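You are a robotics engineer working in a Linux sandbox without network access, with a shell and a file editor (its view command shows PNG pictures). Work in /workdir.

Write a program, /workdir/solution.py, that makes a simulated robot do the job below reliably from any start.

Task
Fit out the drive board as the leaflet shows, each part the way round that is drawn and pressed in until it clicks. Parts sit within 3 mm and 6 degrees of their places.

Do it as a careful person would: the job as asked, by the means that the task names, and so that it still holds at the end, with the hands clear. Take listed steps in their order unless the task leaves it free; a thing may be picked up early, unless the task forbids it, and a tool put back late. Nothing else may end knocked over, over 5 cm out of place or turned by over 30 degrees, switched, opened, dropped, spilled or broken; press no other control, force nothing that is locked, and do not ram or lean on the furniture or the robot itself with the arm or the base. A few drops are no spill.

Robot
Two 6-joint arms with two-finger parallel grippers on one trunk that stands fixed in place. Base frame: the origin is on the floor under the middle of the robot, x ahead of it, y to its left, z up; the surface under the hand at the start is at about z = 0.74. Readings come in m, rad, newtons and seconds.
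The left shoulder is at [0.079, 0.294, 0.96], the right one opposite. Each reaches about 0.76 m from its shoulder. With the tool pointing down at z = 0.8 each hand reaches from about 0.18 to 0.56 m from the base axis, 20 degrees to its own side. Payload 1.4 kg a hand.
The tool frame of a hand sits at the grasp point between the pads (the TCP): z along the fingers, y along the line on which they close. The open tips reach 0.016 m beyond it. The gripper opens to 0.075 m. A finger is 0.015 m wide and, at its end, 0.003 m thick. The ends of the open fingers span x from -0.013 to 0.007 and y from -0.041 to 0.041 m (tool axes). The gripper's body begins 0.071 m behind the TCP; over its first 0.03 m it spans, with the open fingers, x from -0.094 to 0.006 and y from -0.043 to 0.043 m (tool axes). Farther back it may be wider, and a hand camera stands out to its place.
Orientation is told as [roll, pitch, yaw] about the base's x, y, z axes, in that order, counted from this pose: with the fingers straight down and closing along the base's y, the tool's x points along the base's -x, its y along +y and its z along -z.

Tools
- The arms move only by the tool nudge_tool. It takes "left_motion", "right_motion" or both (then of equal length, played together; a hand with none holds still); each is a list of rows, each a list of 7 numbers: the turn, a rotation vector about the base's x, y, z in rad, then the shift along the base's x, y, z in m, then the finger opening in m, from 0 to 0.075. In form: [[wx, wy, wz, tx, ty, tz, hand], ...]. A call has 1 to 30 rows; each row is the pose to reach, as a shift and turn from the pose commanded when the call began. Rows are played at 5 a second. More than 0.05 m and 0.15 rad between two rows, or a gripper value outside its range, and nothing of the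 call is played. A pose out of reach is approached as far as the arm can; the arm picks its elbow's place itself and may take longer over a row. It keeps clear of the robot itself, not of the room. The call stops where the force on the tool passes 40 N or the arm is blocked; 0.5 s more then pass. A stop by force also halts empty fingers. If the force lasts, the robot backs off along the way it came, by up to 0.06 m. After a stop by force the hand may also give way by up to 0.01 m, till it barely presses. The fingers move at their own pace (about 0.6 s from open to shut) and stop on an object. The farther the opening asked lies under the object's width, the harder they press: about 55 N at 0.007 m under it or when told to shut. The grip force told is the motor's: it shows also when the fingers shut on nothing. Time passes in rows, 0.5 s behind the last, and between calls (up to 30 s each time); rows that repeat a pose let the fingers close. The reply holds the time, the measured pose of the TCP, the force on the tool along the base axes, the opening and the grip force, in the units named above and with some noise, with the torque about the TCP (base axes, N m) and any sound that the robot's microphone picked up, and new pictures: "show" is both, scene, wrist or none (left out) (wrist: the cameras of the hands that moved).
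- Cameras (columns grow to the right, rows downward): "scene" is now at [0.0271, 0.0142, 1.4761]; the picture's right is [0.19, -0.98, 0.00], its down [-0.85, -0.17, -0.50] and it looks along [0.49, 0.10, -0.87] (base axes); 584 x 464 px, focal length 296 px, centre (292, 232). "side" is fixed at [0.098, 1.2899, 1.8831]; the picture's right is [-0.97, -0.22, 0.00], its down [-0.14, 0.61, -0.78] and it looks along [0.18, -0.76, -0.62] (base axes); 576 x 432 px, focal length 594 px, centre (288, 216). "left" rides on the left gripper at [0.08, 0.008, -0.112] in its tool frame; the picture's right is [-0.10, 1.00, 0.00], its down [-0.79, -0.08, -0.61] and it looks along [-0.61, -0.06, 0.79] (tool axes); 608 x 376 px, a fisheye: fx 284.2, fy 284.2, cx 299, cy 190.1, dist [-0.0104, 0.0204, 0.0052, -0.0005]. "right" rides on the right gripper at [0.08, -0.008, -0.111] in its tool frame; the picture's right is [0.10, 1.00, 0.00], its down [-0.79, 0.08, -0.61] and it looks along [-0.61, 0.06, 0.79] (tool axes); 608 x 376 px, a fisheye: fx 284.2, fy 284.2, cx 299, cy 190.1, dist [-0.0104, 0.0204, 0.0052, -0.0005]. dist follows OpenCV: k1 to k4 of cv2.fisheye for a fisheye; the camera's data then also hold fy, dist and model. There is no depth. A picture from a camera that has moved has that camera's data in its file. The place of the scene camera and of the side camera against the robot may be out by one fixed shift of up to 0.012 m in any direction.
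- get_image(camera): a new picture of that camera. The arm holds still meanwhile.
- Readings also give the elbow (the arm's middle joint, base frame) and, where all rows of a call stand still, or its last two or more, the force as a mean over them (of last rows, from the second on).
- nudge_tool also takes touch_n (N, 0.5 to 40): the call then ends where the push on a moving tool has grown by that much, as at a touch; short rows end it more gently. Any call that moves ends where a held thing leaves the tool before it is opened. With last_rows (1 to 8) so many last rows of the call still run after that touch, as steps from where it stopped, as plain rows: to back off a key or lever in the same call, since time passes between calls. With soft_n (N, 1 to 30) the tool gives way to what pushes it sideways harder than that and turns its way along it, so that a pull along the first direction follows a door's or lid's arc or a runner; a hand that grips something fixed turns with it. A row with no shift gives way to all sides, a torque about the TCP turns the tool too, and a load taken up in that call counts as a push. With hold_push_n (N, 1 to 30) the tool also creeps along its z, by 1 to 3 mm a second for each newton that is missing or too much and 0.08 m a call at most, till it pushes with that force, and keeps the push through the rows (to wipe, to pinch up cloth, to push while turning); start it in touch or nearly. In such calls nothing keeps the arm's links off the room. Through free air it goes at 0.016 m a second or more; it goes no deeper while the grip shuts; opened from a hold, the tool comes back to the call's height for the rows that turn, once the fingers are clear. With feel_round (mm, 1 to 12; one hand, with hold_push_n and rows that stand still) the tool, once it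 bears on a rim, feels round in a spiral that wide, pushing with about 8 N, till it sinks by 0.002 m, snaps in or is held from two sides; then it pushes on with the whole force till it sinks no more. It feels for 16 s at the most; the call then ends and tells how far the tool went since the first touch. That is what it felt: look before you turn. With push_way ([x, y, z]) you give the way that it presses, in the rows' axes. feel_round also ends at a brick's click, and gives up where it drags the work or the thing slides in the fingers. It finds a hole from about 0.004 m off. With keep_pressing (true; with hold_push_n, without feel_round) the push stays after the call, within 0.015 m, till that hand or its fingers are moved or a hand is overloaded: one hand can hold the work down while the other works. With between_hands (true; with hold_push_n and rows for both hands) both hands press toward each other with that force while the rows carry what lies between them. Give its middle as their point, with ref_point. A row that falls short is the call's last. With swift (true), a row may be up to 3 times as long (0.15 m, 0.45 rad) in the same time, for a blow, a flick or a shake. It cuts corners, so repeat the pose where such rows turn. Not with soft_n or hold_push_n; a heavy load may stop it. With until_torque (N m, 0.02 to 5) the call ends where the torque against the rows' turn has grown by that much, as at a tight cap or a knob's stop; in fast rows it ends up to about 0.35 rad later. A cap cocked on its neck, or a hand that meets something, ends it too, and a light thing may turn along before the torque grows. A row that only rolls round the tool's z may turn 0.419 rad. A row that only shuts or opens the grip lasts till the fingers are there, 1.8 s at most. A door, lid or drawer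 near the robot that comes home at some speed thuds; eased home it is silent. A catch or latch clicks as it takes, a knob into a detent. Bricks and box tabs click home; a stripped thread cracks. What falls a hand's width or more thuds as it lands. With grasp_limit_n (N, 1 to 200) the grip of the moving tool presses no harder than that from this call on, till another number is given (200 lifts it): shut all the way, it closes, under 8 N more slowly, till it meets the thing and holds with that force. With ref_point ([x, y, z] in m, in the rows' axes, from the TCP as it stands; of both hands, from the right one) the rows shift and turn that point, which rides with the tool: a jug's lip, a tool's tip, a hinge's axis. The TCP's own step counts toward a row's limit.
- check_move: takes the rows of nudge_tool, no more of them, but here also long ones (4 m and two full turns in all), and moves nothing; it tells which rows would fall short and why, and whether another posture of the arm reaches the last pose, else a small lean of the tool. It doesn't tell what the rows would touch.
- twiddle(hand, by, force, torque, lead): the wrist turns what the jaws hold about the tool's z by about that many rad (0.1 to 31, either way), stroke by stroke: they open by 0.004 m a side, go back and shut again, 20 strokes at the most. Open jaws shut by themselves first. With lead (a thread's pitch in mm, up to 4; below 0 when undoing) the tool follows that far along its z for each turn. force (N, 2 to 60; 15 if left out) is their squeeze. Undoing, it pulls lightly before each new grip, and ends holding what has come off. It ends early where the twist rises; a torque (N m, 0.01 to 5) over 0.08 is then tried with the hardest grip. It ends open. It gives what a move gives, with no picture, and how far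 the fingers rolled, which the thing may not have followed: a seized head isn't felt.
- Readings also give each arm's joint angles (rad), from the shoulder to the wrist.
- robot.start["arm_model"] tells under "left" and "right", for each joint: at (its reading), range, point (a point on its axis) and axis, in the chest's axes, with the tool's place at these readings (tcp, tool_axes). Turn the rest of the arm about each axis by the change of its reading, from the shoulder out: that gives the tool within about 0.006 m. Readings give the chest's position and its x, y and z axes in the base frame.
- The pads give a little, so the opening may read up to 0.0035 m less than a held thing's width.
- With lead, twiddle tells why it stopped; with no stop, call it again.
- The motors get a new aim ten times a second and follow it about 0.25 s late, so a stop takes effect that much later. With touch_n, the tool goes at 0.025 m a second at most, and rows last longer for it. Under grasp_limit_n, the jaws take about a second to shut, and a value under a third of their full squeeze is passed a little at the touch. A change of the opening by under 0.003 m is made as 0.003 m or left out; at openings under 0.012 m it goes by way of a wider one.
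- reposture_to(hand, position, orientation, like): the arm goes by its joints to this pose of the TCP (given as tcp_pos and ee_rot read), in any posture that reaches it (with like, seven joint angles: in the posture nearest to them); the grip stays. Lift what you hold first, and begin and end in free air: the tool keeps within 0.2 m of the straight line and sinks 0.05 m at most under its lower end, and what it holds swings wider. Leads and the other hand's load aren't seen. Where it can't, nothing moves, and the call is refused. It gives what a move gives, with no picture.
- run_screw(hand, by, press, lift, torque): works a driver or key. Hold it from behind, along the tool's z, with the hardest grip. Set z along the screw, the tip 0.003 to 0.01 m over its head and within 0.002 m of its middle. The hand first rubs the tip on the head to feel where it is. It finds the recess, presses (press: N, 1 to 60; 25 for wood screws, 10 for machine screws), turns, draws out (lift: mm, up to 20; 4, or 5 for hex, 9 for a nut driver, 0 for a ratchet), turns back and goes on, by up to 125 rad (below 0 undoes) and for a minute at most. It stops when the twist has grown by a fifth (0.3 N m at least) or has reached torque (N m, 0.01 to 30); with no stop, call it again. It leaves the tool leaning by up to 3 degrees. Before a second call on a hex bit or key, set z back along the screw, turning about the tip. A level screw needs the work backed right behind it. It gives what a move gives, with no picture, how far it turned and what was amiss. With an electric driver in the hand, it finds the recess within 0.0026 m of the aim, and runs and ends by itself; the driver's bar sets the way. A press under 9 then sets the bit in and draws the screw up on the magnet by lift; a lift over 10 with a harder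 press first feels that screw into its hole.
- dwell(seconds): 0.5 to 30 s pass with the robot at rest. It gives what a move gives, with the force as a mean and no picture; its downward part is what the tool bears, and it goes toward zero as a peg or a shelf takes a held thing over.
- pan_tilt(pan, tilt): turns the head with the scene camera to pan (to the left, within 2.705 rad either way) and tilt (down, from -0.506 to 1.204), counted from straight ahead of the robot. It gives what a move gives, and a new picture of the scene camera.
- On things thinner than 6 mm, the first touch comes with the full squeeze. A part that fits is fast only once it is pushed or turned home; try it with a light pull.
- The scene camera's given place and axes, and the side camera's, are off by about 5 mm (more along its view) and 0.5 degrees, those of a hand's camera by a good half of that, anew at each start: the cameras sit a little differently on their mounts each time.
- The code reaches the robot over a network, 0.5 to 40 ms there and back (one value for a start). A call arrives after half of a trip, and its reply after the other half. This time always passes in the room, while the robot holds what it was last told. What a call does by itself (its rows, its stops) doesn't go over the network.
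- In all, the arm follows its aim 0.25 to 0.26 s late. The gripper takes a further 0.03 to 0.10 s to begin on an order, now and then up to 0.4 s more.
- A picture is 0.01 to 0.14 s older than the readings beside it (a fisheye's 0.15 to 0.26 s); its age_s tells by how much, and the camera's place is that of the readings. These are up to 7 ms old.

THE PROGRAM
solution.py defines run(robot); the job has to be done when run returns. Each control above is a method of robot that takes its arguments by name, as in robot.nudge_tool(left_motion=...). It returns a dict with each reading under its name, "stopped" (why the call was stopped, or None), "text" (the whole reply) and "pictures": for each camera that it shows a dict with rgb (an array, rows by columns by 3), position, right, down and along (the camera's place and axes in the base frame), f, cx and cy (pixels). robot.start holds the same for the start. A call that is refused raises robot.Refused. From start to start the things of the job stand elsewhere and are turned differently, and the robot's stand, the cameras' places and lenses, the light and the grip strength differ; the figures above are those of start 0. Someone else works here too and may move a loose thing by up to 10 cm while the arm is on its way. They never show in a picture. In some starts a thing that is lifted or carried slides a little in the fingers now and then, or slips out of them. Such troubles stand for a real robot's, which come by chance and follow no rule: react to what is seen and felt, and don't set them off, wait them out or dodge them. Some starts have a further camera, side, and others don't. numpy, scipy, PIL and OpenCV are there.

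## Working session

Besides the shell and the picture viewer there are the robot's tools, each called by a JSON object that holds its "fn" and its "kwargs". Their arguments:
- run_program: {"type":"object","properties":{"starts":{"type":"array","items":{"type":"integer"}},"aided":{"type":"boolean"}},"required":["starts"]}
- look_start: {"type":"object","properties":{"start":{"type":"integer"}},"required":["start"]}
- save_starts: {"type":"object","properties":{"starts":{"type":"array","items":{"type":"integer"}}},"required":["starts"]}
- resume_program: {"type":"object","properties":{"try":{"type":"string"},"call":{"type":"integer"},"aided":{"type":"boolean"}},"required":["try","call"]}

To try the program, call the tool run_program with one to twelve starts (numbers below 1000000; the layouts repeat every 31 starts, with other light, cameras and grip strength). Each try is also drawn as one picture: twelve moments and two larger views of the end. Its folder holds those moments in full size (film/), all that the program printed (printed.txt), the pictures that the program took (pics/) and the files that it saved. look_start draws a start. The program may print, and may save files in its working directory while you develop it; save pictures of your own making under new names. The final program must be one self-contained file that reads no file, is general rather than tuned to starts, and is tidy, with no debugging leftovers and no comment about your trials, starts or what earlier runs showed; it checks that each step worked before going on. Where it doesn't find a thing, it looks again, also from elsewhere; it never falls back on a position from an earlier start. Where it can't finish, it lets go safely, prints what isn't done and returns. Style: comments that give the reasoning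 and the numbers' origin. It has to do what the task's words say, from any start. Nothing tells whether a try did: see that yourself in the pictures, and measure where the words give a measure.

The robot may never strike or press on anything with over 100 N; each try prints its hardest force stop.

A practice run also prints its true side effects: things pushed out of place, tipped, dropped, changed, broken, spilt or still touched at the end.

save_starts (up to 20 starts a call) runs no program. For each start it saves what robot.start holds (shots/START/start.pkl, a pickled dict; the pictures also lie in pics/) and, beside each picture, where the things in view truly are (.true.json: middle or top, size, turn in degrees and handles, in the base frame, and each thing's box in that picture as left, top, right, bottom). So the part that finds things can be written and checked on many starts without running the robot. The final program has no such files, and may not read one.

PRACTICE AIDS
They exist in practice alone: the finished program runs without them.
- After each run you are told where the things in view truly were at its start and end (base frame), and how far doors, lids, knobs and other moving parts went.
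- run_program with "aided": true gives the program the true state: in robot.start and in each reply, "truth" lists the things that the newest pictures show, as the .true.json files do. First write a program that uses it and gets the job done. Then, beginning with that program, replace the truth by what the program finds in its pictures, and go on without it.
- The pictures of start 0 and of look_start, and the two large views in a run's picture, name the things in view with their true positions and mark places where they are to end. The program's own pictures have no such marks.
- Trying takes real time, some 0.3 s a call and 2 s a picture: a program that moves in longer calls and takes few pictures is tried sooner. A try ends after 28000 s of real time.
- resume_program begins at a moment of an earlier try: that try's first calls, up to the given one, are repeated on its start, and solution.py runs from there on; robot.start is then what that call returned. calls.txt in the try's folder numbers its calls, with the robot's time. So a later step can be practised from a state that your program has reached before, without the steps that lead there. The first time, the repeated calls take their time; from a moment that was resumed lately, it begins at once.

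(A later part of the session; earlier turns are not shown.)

```bash
cd /workdir && wc -l src/*.py && cat src/a_geometry.py src/b_shapes.py src/c_models.py
```

```text
    82 src/a_geometry.py
    96 src/b_shapes.py
   157 src/c_models.py
   260 src/d_vision.py
   264 src/e_arm.py
   403 src/f_plan.py
   304 src/g_bench.py
   124 src/h_travel.py
   422 src/i_job.py
    11 src/j_run.py
  2123 total
import functools
import itertools

import cv2
import numpy as np
from scipy.ndimage import median_filter, minimum_filter
from scipy.spatial import ConvexHull
from scipy.spatial.distance import cdist
from scipy.spatial.transform import Rotation

MM = 0.001
DEG = np.pi / 180
EX, EY, EZ = np.eye(3)
HALF_TURN = np.diag([-1.0, -1.0, 1.0, 1.0])

# ---------------------------------------------------------------- geometry


def turn(vector):
    return cv2.Rodrigues(np.asarray(vector, float))[0]


def turn_vector(R):
    return Rotation.from_matrix(R[:3, :3]).as_rotvec()


def pose(R=None, p=(0, 0, 0)):
    T = np.eye(4)
    if R is not None:
        T[:3, :3] = R
    T[:3, 3] = p
    return T


def poses(R, p):
    """A flat stack of poses from stacks of axes and of places that broadcast against each other."""
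    T = np.zeros((*np.broadcast_shapes(R.shape[:-2], p.shape[:-1]), 4, 4))
    T[..., :3, :3], T[..., :3, 3], T[..., 3, 3] = R, p, 1
    return T.reshape(-1, 4, 4)


def inverse(T):
    return pose(T[:3, :3].T, -T[:3, :3].T @ T[:3, 3])


def carry(T, points):
    return np.asarray(points, float) @ T[:3, :3].T + T[:3, 3]


def carry_all(stack, points):
    stack = np.float32(stack)
    return np.float32(points) @ stack[:, :3, :3].transpose(0, 2, 1) + stack[:, None, :3, 3]


def turned(T, vector, about):
    """T turned about a point of the outer frame."""
    return pose(turn(vector), about) @ shifted(T, -about)


def shifted(T, by):
    return pose(T[:3, :3], T[:3, 3] + by)


def twisted(T, twist):
    """T turned by twist[:3] about its own origin and shifted by twist[3:], both in the outer frame."""
    return pose(turn(twist[:3]) @ T[:3, :3], T[:3, 3] + twist[3:])


def twist_between(A, B):
    return np.r_[turn_vector(B[:3, :3] @ A[:3, :3].T), B[:3, 3] - A[:3, 3]]


def gap(A, B):
    """Distance (m) and angle (rad) between two poses."""
    twist = twist_between(A, B)
    return np.linalg.norm(twist[3:]), np.linalg.norm(twist[:3])


def unit(v):
    return v / (np.linalg.norm(v, axis=-1, keepdims=True) + 1e-12)


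# ---------------------------------------------------------------- shapes made of convex solids

# Typical colours (RGB) of each material on upright faces and on top, in pictures that are balanced on the bench mat.
COLOURS = dict(
    mat=((90, 110, 100), (132, 157, 144)), pcb=((31, 60, 42), (52, 106, 72)), black=((16, 18, 16), (31, 31, 31)),
    grey=((22, 25, 22), (62, 63, 62)), steel=((86, 92, 87), (155, 158, 152)), white=((88, 92, 80), (200, 197, 190)),
    red=((88, 35, 31), (144, 55, 53)), purple=((41, 30, 60), (81, 60, 116)), yellow=((98, 82, 24), (220, 195, 50)),
    green=((30, 75, 41), (64, 165, 90)), blue=((27, 50, 86), (72, 120, 200)), orange=((90, 46, 22), (219, 112, 57)),
    gold=((82, 68, 28), (145, 120, 47)), navy=((29, 38, 56), (43, 55, 82)), pink=((94, 57, 59), (185, 131, 140)),
    socket=((18, 55, 25), (70, 140, 88)), finger=((44, 45, 44), (52, 53, 52)), wire=((60, 25, 22), (108, 55, 46)))
MATERIALS = list(COLOURS)
# A face is a material on an upright side (even numbers) or on top (odd ones).
PALETTE = np.array(list(COLOURS.values()), float).reshape(-1, 3)
MAT_SHADE, MAT_FACE, PCB_FACE = 0, 1, 3


def looks_of(material):
    """A material's side and top as usual, and in two rarer looks: tops glare in the lamp, and metal mirrors the mat."""
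    side, top = np.array(COLOURS[material], float)
    if material in ("steel", "gold"):
        return [side, (side + COLOURS["mat"][1]) / 2, 0.9 * PALETTE[MAT_FACE]], [top, top + 50, (250, 250, 245)]
    glare = 0 if material in ("mat", "finger") else 35
    return [side] * 3, [top, top + glare, top + 2.3 * glare]


LOOKS = np.array([looks_of(material) for material in MATERIALS]).reshape(-1, 3, 3)
LOOK_ODDS = np.float32([1, 0.7, 0.5])


class Solid:
    """The convex hull of some points (mm), with its face planes and its sharp edges (m)."""

    def __init__(self, points, material, edges=True):
        self.points = np.asarray(points, float) * MM
        self.material = MATERIALS.index(material)
        equations = ConvexHull(self.points).equations
        self.planes = equations[np.unique(equations.round(5) + 0.0, axis=0, return_index=True)[1]]
        self.centre = self.points.mean(0)
        self.radius = np.linalg.norm(self.points - self.centre, axis=1).max()
        on = np.abs(self.points @ self.planes[:, :3].T + self.planes[:, 3]) < 1e-7
        pairs = itertools.combinations(range(len(self.points)), 2)
        self.edges = [(i, j) for i, j in pairs if edges and (on[i] & on[j]).sum() >= 2]


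def box(xs, ys, zs, material, edges=True):
    """A box from its ranges in mm; a single number stands for that width about zero."""
    spans = [(-s / 2, s / 2) if np.isscalar(s) else s for s in (xs, ys, zs)]
    return Solid(list(itertools.product(*spans)), material, edges)


def about(middle, width):
    return middle - width / 2, middle + width / 2


class Shape:
    """A rigid set of solids, with points spread along their edges for fitting to pictures."""

    def __init__(self, solids, spacing=1.5):
        self.solids = solids
        self.corners = np.vstack([s.points for s in solids])
        self.centres = np.array([s.centre for s in solids])
        self.radii = np.array([s.radius for s in solids])
        rows = [np.zeros((0, 7))]
        for k, s in enumerate(solids):
            for i, j in s.edges:
                a, b = s.points[i], s.points[j]
                n = int(min(np.linalg.norm(b - a) / (spacing * MM), 60))
                f = (np.arange(n)[:, None] + 1) / (n + 1)
                rows.append(np.c_[a + f * (b - a), np.tile(unit(b - a), (n, 1)), np.full(n, k)])
        rows = np.vstack(rows)
        self.edge_points, self.edge_ways, self.edge_solid = rows[:, :3], rows[:, 3:6], rows[:, 6].astype(int)


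def cast(scene, origin, rays):
    """First hits of unit rays on a list of (shape, pose): depth, thing, solid, material and face normal."""
    n = len(rays)
    depth, normal = np.full(n, np.inf), np.zeros((n, 3))
    thing, solid, material = np.full((3, n), -1)
    for number, (shape, T) in enumerate(scene):
        o, d = (origin - T[:3, 3]) @ T[:3, :3], rays @ T[:3, :3]
        to = shape.centres - o
        reach = np.sqrt(np.maximum((to ** 2).sum(1) - shape.radii ** 2, 0))
        near = to @ d.T >= np.where(reach > 0, reach, -np.inf)[:, None]
        for k in np.flatnonzero(near.any(1)):
            s, idx = shape.solids[k], np.flatnonzero(near[k])
            rate = s.planes[:, :3] @ d[idx].T + 1e-15
            t = -(s.planes[:, :3] @ o + s.planes[:, 3])[:, None] / rate
            enter = np.where(rate < 0, t, -np.inf)
            first = enter.max(0)
            hit = (first < np.where(rate > 0, t, np.inf).min(0)) & (first > 0) & (first < depth[idx])
            idx = idx[hit]
            depth[idx], thing[idx], solid[idx], material[idx] = first[hit], number, k, s.material
            normal[idx] = s.planes[enter[:, hit].argmax(0), :3] @ T[:3, :3].T
    return depth, thing, solid, material, normal


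# ---------------------------------------------------------------- the things of the job
# All sizes are in mm and were measured on close pictures. The board's frame has its origin in the middle of the
# circuit board's top, x to the back, y to the left. A part's frame lies under its pins, turned as the leaflet draws it.

BENCH = 0.74
BOARD_HEIGHT = 28 * MM


def finger_solids(side, rings):
    """A finger with its pad in the plane y = 0, from rings of (z, thickness, front x, back x) in the tool's frame."""
    corners = [[(x, side * y, z) for x in (front, back) for y in (0, thick)] for z, thick, front, back in rings]
    return [Solid(a + b, "finger") for a, b in zip(corners, corners[1:])]


# The fingers as the hand's own camera sees their outline.
SEEN_RINGS = [(16, 1.8, 6.5, -6.9), (-12, 6.8, 6.5, -27.3), (-50, 22.7, 6.5, -49.9)]
SEEN_FINGERS = {side: Shape(finger_solids(side, SEEN_RINGS)
                            + [box((-94, 6.5), sorted((0, 25 * side)), (-100, -50.01), "finger", edges=False)])
                for side in (1, -1)}
SEEN_PALM = Shape([box((-94, 6.5), 86, (-100, -62), "finger", edges=False)])


def seen_hand(T, opening):
    return [(SEEN_FINGERS[side], T @ pose(p=EY * side * opening / 2)) for side in (1, -1)] + [(SEEN_PALM, T)]


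def both_fingers(opening):
    return Shape([Solid(s.points / MM + EY * side * opening / 2 / MM, "finger", bool(s.edges))
                  for side in (1, -1) for s in SEEN_FINGERS[side].solids] + SEEN_PALM.solids)


def resting_poses(shape, weight_centre):
    """The poses in which a shape lies still on a level top, with the angle (rad) that it takes to tip each over."""
    hull, rests = ConvexHull(shape.corners), []
    for plane in hull.equations[np.unique(hull.equations.round(4) + 0.0, axis=0, return_index=True)[1]]:
        R = Rotation.align_vectors([-EZ], [plane[:3]])[0].as_matrix()
        points = (shape.corners - weight_centre) @ R.T
        height = -points[:, 2].min()
        foot = points[points[:, 2] < 1e-6 - height, :2]
        tip = np.arctan2(-ConvexHull(foot, qhull_options="QJ").equations[:, 2].max(), height)
        if tip > 7 * DEG:
            rests.append((pose(R, EZ * height - R @ weight_centre), tip))
    return rests


class Kind:
    """A kind of thing: its shape, the colour that gives it away, and how it may be held.

    A grip is a block of the part, the axis (0: x, 1: y, 2: z) along which the jaws close on it, and its cost for
    plugging in: best are jaws that close across the slot, for they centre the part where it matters. A grip
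    without that cost is over the pins, and only good for moving the part on the bench.
    """

    def __init__(self, name, colour, solids, weight_centre=(0, 0, 0), grips=(), either_way=False):
        self.name, self.colour, self.shape = name, colour, Shape(solids, 1.0 if grips else 2.0)
        self.grips, self.either_way = grips, either_way
        self.middle = (self.shape.corners.min(0) + self.shape.corners.max(0)) / 2
        self.radius = np.linalg.norm(self.shape.corners - self.middle, axis=1).max()
        self.weight_centre = np.array(weight_centre) * MM
        self.rests = resting_poses(self.shape, self.weight_centre) if grips else [(np.eye(4), 1.0)]
        # A part that is the same either way round looks alike on opposite sides.
        self.distinct_rests = [(T, tip) for T, tip in self.rests if not either_way or T[2, :2].sum() > -0.1]


def driver(colour, length, sink_material, height):
    sink, plate = box(20, 20, (10.6, height), sink_material), box(length, 30, (9, 10.6), colour)
    pins = length / 2 - 6
    solids = [sink, plate, box(about(length / 2 - 3.5, 4.3), 22.4, (10.6, 10.65), "white"),
              box(about(pins, 4.9), 24, (0, 9), "black"), box(about(-pins, 4.9), 16, (0, 9), "black")]
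    return Kind(colour + " driver", colour, solids, (0, 0, height / 2), [(sink, 0, 0.2), (sink, 1, 0)])


def fuse(colour):
    solids = [box(29, 8.8, (12, 30.3), colour), box(30, 10, (30.3, 34), colour)]
    solids += [box(about(x, 7.5), 1, (0, 12), "steel") for x in (-8.15, 8.15)]
    body = box(30, 10, (12, 34), colour)
    grips = [(body, 0, 2), (body, 1, 0), (box(22, 10, (0, 34), colour), 2, None)]
    return Kind(colour + " fuse", colour, solids, (0, 0, 22), grips, True)


def relay():
    body = box(28, 28, (11, 36), "grey")
    solids = [box(27.2, 27.2, (11.3, 35.8), "grey"), box(22.2, 6.2, (35.8, 35.85), "steel")]  # its edges are rounded
    solids += [box(about(x, 6.1), about(y, 0.8), (0, 11), "gold") for x in (-8.2, 8.2) for y in (-8.6, 8.6)]
    return Kind("relay", "grey", solids, (0, 0, 22), [(body, 0, 0.8), (body, 1, 0), (box(22, 18, (0, 36), "grey"), 2, None)], True)


def jumper():
    body = box(22, 14, (9.4, 26.2), "orange")
    solids = [body, box(16.2, 8, (0, 9.4), "orange"), box(14, 3, (26.2, 34), "wire", edges=False)]
    return Kind("loop jumper", "orange", solids, (0, 0, 16), [(body, 0, 0.8), (body, 1, 0)], True)


def card():
    cover = box((-8, -0.8), 44, (24, 54), "steel")
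    solids = [cover, box(1.6, 80, (8, 56), "navy"), box((0.8, 3.8), 44, (24, 54), "black"),
              box(1.6, about(-6, 57), (0, 8), "gold")]
    return Kind("processor card", "navy", solids, (-2, 0, 35), [(cover, 1, 0), (box((-8, 3.8), 44, (24, 54), "steel"), 0, 0)])


CARD, RELAY, JUMPER = card(), relay(), jumper()
RED, PURPLE = driver("red", 40, "black", 30.6), driver("purple", 34, "steel", 25.6)
BLUE, GREEN, YELLOW = fuse("blue"), fuse("green"), fuse("yellow")

STAND = Kind("card stand", "pink", [box(44, 84, (0, 5), "pink"), box(12, about(-6.4, 66), (5, 16), "pink")])
IN_STAND = pose(p=EZ * 8 * MM)
HOLDER = Kind("fuse holder", "pink", [box(184, 48, (0, 5), "pink"), box(about(69, 16), 26, (5, 15), "pink")]
              + [box(about(x, 16), 36, (5, 20), "pink") for x in (-69, -23, 23)])
TRAY = Kind("scrap tray", "red", [box(144, 94, (0, 3), "red", edges=False)]
            + [box(150, about(y, 3), (0, 28), "red") for y in (-48.5, 48.5)]
            + [box(about(x, 3), 94, (0, 28), "red") for x in (-73.5, 73.5)], either_way=True)


class Seat:
    """A place on the board: the kind that goes there, its pose when home, and how deep the socket is."""

    def __init__(self, name, kind, x, y, z, mouth):
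        self.name, self.kind, self.T, self.depth = name, kind, pose(p=np.array([x, y, z]) * MM), (mouth - z) * MM


# The leaflet's steps 2 to 7. Within a step, the places farthest from the side that the hand comes from are first.
STEPS = [
    [Seat("CPU", CARD, 74.1, 0, 1.5, 9.5)],
    [Seat(f"axis {3 - k}", RED, 18, 20 + 40 * k, 0, 5.3) for k in range(3)],
    [Seat(f"axis {4 + k}", PURPLE, 18, -20 - 40 * k, 0, 5.3) for k in range(3)],
    [Seat("fuse", kind, -55, y, 1.7, 13.7) for kind, y in ((BLUE, 48), (GREEN, 76), (YELLOW, 104))],
    [Seat("brake", RELAY, -55, -2, 1.65, 12.65), Seat("power", RELAY, -55, -50, 1.65, 12.65)],
    [Seat("stop loop", JUMPER, -55, -100, 0.3, 9.7)],
]
SEATS = [seat for step in STEPS for seat in step]


def board_shape():
    solids = [box(184, 250, (-1.6, 0), "pcb"), box(191.4, 257.4, (-28, -2.7), "steel"),
              box(about(74.1, 9.1), about(-6.07, 62.1), (0, 9.5), "white"),
              box(about(77, 12), (-117, -73), (0, 15), "black", edges=False)]
    for x, side in itertools.product((-70, 70), (1, -1)):
        solids += [box(about(x, 22), about(138 * side, 20), (-28, -25), "steel", edges=False),
                   box(about(x, 10), about(140 * side, 10), (-25, -19), "steel", edges=False)]
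    for seat in SEATS:
        x, y = seat.T[:2, 3] / MM
        if seat.kind in (RED, PURPLE):
            pins = 14 if seat.kind is RED else 11
            solids += [box(about(x + a, 9.3), about(y, w), (0, 5.3), "black") for a, w in ((pins, 28.35), (-pins, 20.35))]
        elif seat.kind is RELAY:
            solids += [box(about(x, 31.8), about(y, 31.8), (0, 12.65), "grey")]
        elif seat.kind is JUMPER:
            solids += [box(about(x, 20.8), about(y, 13), (0, 9.7), "socket"), box(about(x, 17), about(y, 9), (1, 9.75), "black")]
        elif seat.kind is not CARD:
            solids += [box(about(x, 33.7), about(y, 12.85), (0, 13.7), "grey"),
                       box(about(-81, 10.2), about(y, 20.4), (-1, 0.05), seat.kind.colour)]
    return Shape(solids, 2.0)


BOARD = board_shape()
```

```bash
cd /workdir && cat src/d_vision.py
```

```text
# ---------------------------------------------------------------- pictures and fitting


def tone(rgb):
    """Log colour as (lightness, red-green, blue-green). Lightness counts less, since shade changes it."""
    c = np.log(np.maximum(rgb, 0) + 14.0)
    return np.stack([0.2 * c.sum(-1), c[..., 0] - c[..., 1], c[..., 2] - c[..., 1]], -1)


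class View:
    """One picture with its lens and the camera's pose in the world."""

    def __init__(self, picture, T=None, gain=None):
        self.raw = np.asarray(picture["rgb"], np.float32)
        self.reliable_gain, self.gain = gain is not None, np.ones(3) if gain is None else gain
        self.rgb = self.raw * np.float32(self.gain)
        self.f = np.array([picture["f"], picture.get("fy", picture["f"])])
        self.c = np.array([picture["cx"], picture["cy"]]) - 0.5
        self.k = picture.get("dist")
        self.told = pose(np.c_[picture["right"], picture["down"], picture["along"]], picture["position"])
        self.told[:3, :3] = Rotation.from_matrix(self.told[:3, :3]).as_matrix()
        self.T = self.told if T is None else T
        self.hand = []  # the gripper's own shapes, in the camera's frame

    def bend(self, angle):
        a, k = angle ** 2, self.k
        return angle * (1 + a * (k[0] + a * (k[1] + a * (k[2] + a * k[3]))))

    def pixels(self, points):
        """Pixels of points that are given in the camera's frame."""
        if self.k is None:
            return self.c + self.f * points[..., :2] / np.maximum(points[..., 2:], 1e-6)
        r = np.hypot(points[..., :1], points[..., 1:2]) + 1e-12
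        return self.c + self.f * points[..., :2] / r * self.bend(np.arctan2(r, points[..., 2:]))

    def project(self, points):
        return self.pixels((np.asarray(points, float) - self.T[:3, 3]) @ self.T[:3, :3])

    def rays(self, uv):
        xy = (np.reshape(uv, (-1, 2)) - self.c) / self.f
        if self.k is None:
            return unit(np.c_[xy, np.ones(len(xy))]) @ self.T[:3, :3].T
        r = np.linalg.norm(xy, axis=1, keepdims=True) + 1e-12
        table = np.linspace(0, 1.5, 600)
        angle = np.interp(r, self.bend(table), table)
        return np.c_[xy / r * np.sin(angle), np.cos(angle)] @ self.T[:3, :3].T

    def on_plane(self, uv, z):
        d = self.rays(uv)
        return self.T[:3, 3] + d * ((z - self.T[2, 3]) / np.minimum(d[:, 2:], -1e-3))

    def shows(self, uv, margin=3):
        """Whether pixels lie in the picture and, for a fisheye, in its lit circle (1.03 focal lengths)."""
        size = np.array(self.rgb.shape[1::-1])
        inside = ((uv > margin) & (uv < size - 1 - margin)).all(-1)
        return inside if self.k is None else inside & (np.linalg.norm(uv - self.c, axis=-1) < 1.03 * self.f[0] - margin)

    def sample(self, uv, image=None):
        flat = np.float32(uv).reshape(-1, 2)
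        count = len(flat)
        flat = np.vstack([flat, np.zeros((256 - count % 256, 2), np.float32)]).reshape(-1, 256, 2)
        out = cv2.remap(self.rgb if image is None else image, flat, None, cv2.INTER_CUBIC)
        return out.reshape(flat.shape[0] * 256, -1)[:count].reshape(*np.shape(uv)[:-1], -1)

    def with_hand(self, scene):
        return list(scene) + [(shape, self.T @ T) for shape, T in self.hand]


def painted(material, normal):
    """Expected colours of faces in each of their looks, between those of a side and those of a top."""
    up = np.clip(normal[..., 2:, None], 0, 1)
    return LOOKS[2 * material] * (1 - up) + LOOKS[2 * material + 1] * up


class Edges:
    """Where a shape's visible edges may lie in a picture: a few candidates on the normal of each edge point."""

    def __init__(self, view, shape, T, others, reach):
        self.view = view
        points, ways = carry(T, shape.edge_points), shape.edge_ways @ T[:3, :3].T
        uv = view.project(points)
        along = view.project(points + 0.2 * MM * ways) - uv
        keep = np.flatnonzero(view.shows(uv, 4) & (np.linalg.norm(along, axis=1) > 0.03))
        uv, across = uv[keep], unit(along[keep])[:, ::-1] * [1, -1]
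        # Rays to both sides tell what an edge parts. Edges with another within 1.6 px blur into it and are left out.
        probes = uv[:, None] + across[:, None] * np.array([-1.6, -0.15, 0.15, 1.6])[:, None]
        hits = cast(view.with_hand([(shape, T)] + list(others)), view.T[:3, 3], view.rays(probes))
        depth, thing, solid, material, normal = (h.reshape(len(keep), 4, *h.shape[1:]) for h in hits)
        alike = (material[:, 1:] == material[:, :-1]) & (np.abs(np.diff(normal, axis=1)).sum(-1) < 0.3)
        distance = np.linalg.norm(points[keep] - view.T[:3, 3], axis=1)[:, None]
        own = (thing == 0) & (solid == shape.edge_solid[keep, None]) & (np.abs(depth - distance) < 0.012 * distance)
        hidden = (depth[:, 1:3] < 0.988 * distance).any(1)
        good = alike[:, 0] & alike[:, 2] & ~alike[:, 1] & own[:, 1:3].any(1) & ~hidden
        self.index = keep[good]
        self.points, self.uv, self.across = shape.edge_points[self.index], uv[good], across[good]
        material, normal = material[good, 1:3], normal[good, 1:3]
        self.crease = material[:, 0] == material[:, 1]
        self.offset, self.worth = self.search(material, tone(painted(material, normal)), reach)

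    def search(self, material, expected, reach, most=3):
        if not len(self.uv):
            return np.zeros((2, 0, most))
        s = np.arange(-reach - 2, reach + 2.1, 0.5)
        line = self.uv[:, None] + self.across[:, None] * s[:, None]
        side = self.across[:, None, ::-1] * [0.8, -0.8]
        profile = self.view.sample(np.stack([line - side, line, line + side])).mean(0)
        step = np.linalg.norm(profile[:, 5:-3] - profile[:, 3:-5], axis=-1)
        low = np.linalg.norm(profile[:, 4:-4] - profile[:, 2:-6], axis=-1)
        high = np.linalg.norm(profile[:, 6:-2] - profile[:, 4:-4], axis=-1)
        peak = (step >= low) & (step > high)
        offset = s[4:-4] + 0.25 * (low - high) / np.minimum(low + high - 2 * step, -1e-6) * peak
        # An edge counts by its contrast and by how much more each side looks like its own face than the other side does.
        sides = tone(np.stack([profile[:, 1:-7], profile[:, 7:-1]]))
        misses = sides[:, None, None] - np.float32(expected).transpose(1, 2, 0, 3)[None, :, :, :, None]
        miss = (np.sqrt(np.einsum("...k,...k", misses, misses)) + 0.2 * (1 - LOOK_ODDS)[:, None, None]).min(2)
        known = (material >= 0).T[:, :, None]
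        better = (known[0] * (miss[1, 0] - miss[0, 0]) + known[1] * (miss[0, 1] - miss[1, 1])) / known.sum(0)
        worst = np.maximum(known[0] * miss[0, 0], known[1] * miss[1, 1])
        order = np.where(self.crease[:, None], 0.4, 1 / (1 + np.exp(-np.clip(better / 0.05, -20, 20))))
        worth = peak * step ** 2 / (step ** 2 + 14 ** 2) * order / (1 + (worst / 0.6) ** 4)
        best = np.argsort(-worth / (1 + (offset / (reach + 1)) ** 2), axis=1)[:, :most]
        return np.take_along_axis(offset, best, 1), np.take_along_axis(worth, best, 1)

    def travel(self, T):
        """How far (px) the edge points have moved along their normals with the shape at pose T."""
        return ((self.view.project(carry(T, self.points)) - self.uv) * self.across).sum(1)

    def match(self, T, spread):
        """For each edge point the way (px) to its likeliest candidate, and that candidate's weight."""
        miss = self.offset - self.travel(T)[:, None]
        weight = self.worth / (1 + (miss / spread) ** 2) ** 2
        best = weight.argmax(1)[:, None]
        return np.take_along_axis(miss, best, 1)[:, 0], np.take_along_axis(weight, best, 1)[:, 0]


class Fit:
    """A fitted pose, the share of visible edge points that found their edge, their number, and the pose's information."""

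    def __init__(self, T, share, count, information):
        self.T, self.share, self.count, self.information = T, share, count, information


def stiffness(turns, shifts, R=np.eye(3)):
    """Information matrix of a pose that is known to these deviations (degrees, mm) along the axes of R."""
    frame = np.kron(np.eye(2), R[:3, :3])
    deviation = np.r_[np.broadcast_to(turns, 3) * DEG, np.broadcast_to(shifts, 3) * MM]
    return frame @ np.diag(deviation ** -2.0) @ frame.T


def fit_edges(views, shape, T, prior, others=(), reaches=(6, 3), anchor=None):
    """Move a shape till its edges lie on those in the pictures; the prior holds it toward the anchor."""
    anchor = T if anchor is None else anchor
    for reach in reaches:
        found = [Edges(view, shape, T, others, reach) for view in views]
        slopes = [np.stack([e.travel(twisted(T, 1e-4 * d)) for d in np.eye(6)], 1) / 1e-4 for e in found]
        J = np.vstack(slopes)
        for spread in np.geomspace(reach, 0.7, 8):
            miss, weight = np.hstack([e.match(T, spread) for e in found])
            # Neighbouring points share their errors, so each is taken as good to about a pixel only.
            information = J.T @ (J * weight[:, None])
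            step = np.linalg.solve(information + prior, J.T @ (weight * miss) + prior @ twist_between(T, anchor))
            T = twisted(T, step)
    weight = np.hstack([e.match(T, 1.0)[1] for e in found])
    sharp = ~np.hstack([e.crease for e in found])
    return Fit(T, weight[sharp].sum() / max(sharp.sum(), 8), int(sharp.sum()), information)


def usual_colour(colours):
    """The commonest colour among samples, by a mean shift from their median."""
    tones = tone(colours)
    middle = np.median(tones, 0)
    for width in (0.25, 0.18, 0.12, 0.09, 0.07, 0.07):
        weight = np.exp(-0.5 * (((tones - middle) / [2, 1, 1] / width) ** 2).sum(1)) + 1e-12
        middle = weight @ tones / weight.sum()
    return weight @ colours / weight.sum()


def tone_scale(face, colour):
    """The matrix that turns a miss in tone from a face's colour into deviations.

    Gloss and the camera's saturation change a colour's strength by a quarter, its hue much less. Dark faces are noisy,
    and light differs most on metal and on sides. The mat is the colour that pictures are balanced on.
    """
    _, a, b = tone(colour)
    strength, noise = np.hypot(a, b), 2.5 / (colour.mean() + 14)
    light = 0.2 if MATERIALS[face // 2] in ("steel", "gold", "black", "finger") or face % 2 == 0 else 0.16
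    spread = (light, 0.06, 0.04) if face <= MAT_FACE else (light, 0.035 + noise + 0.27 * strength, 0.035 + noise + 0.08 * strength)
    c, s = unit(np.array([a + 1e-6, b]))
    return np.array([[1, 0, 0], [0, c, s], [0, -s, c]]) / np.array(spread)[:, None]


LOOK_TONES = np.float32(tone(LOOKS))
LOOK_SCALES = np.float32([[tone_scale(face, colour) for colour in looks] for face, looks in enumerate(LOOKS)])


def likeness(tones, face):
    """How much (0 to 1) some tones look like a face."""
    misses = [(tones - usual) @ scale.T for usual, scale in zip(LOOK_TONES[face], LOOK_SCALES[face])]
    return np.maximum.reduce([odds * np.exp(-0.5 * np.einsum("...k,...k", m, m)) for odds, m in zip(LOOK_ODDS, misses)])


def ordinariness(tones, faces):
    """How much pixels look like the mat, lit or in shade, or like whatever else is known to be there."""
    result = np.maximum(likeness(tones, MAT_FACE), likeness(tones, MAT_SHADE))
    for face in np.unique(faces[faces > MAT_FACE]):
        where = faces == face
        result[where] = np.maximum(result[where], likeness(tones[where], face))
    return result


def faces_of(hits):
    return np.where(hits[3] >= 0, 2 * hits[3] + (hits[4][:, 2] > 0.5), -1)


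class Patch:
    """A square piece of a picture round a point, for laying drawings of a shape over it at every shift up to a reach."""

    def __init__(self, view, point, radius, reach, others=(), size=22):
        self.view, self.point = view, point
        distance = np.linalg.norm(point - view.T[:3, 3])
        per_metre = view.f[0] / distance * (1.15 if view.k is not None else 1.35)
        self.stride = max(1.0, radius * per_metre / size)
        inner, self.play = (int(r * per_metre / self.stride) + 1 for r in (radius, reach))
        steps = np.arange(-inner - self.play, inner + self.play + 1) * self.stride
        self.centre = view.project(point)
        uv = self.centre + np.stack(np.meshgrid(steps, steps), -1)
        self.tones = tone(view.sample(uv, cv2.GaussianBlur(view.rgb, (0, 0), 0.3 * self.stride)))
        self.rays = view.rays(uv[self.play:-self.play, self.play:-self.play])
        self.side = 2 * inner + 1
        hits = cast(view.with_hand(others), view.T[:3, 3], view.rays(uv))
        behind = faces_of(hits).reshape(uv.shape[:2])
        self.open = view.shows(uv, 1) & (hits[0].reshape(uv.shape[:2]) > distance - 0.3 * radius)
        self.without, self.evidence = ordinariness(self.tones, behind), {}

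    def best(self, shape, T):
        """The best shift for a shape at a pose: the evidence for it there (log odds times pixels), and its pixel."""
        faces = faces_of(cast([(shape, T)], self.view.T[:3, 3], self.rays)).reshape(self.side, self.side)
        total = np.zeros((2 * self.play + 1,) * 2, np.float32)
        for face in np.unique(faces[faces >= 0]):
            if face not in self.evidence:
                odds = (likeness(self.tones, face) + 0.04) / (self.without + 0.1)
                self.evidence[face] = np.float32(np.log(odds) * self.open)
            total += cv2.matchTemplate(self.evidence[face], np.float32(faces == face), cv2.TM_CCORR)
        _, score, _, at = cv2.minMaxLoc(total)
        return score / max((faces >= 0).sum(), 1), score * self.stride ** 2, self.centre + (np.array(at) - self.play) * self.stride

    def slide(self, shape, T):
        """As best, but with the pose slid level to where it fits."""
        mean, score, pixel = self.best(shape, T)
        return mean, score, shifted(T, self.view.on_plane(pixel, self.point[2])[0] - self.point)

    def preference(self, shape, A, B):
        """How much better pose A explains the colours than pose B, where both cover the picture."""
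        inner = np.s_[self.play:-self.play, self.play:-self.play]
        hits = [cast([(shape, T)], self.view.T[:3, 3], self.rays) for T in (A, B)]
        misses = [((tone(painted(h[3], h[4])[:, 0]) - self.tones[inner].reshape(-1, 3)) ** 2).sum(1) for h in hits]
        both = (hits[0][3] >= 0) & (hits[1][3] >= 0) & self.open[inner].ravel()
        return (misses[1] - misses[0])[both].sum() * self.stride ** 2
```

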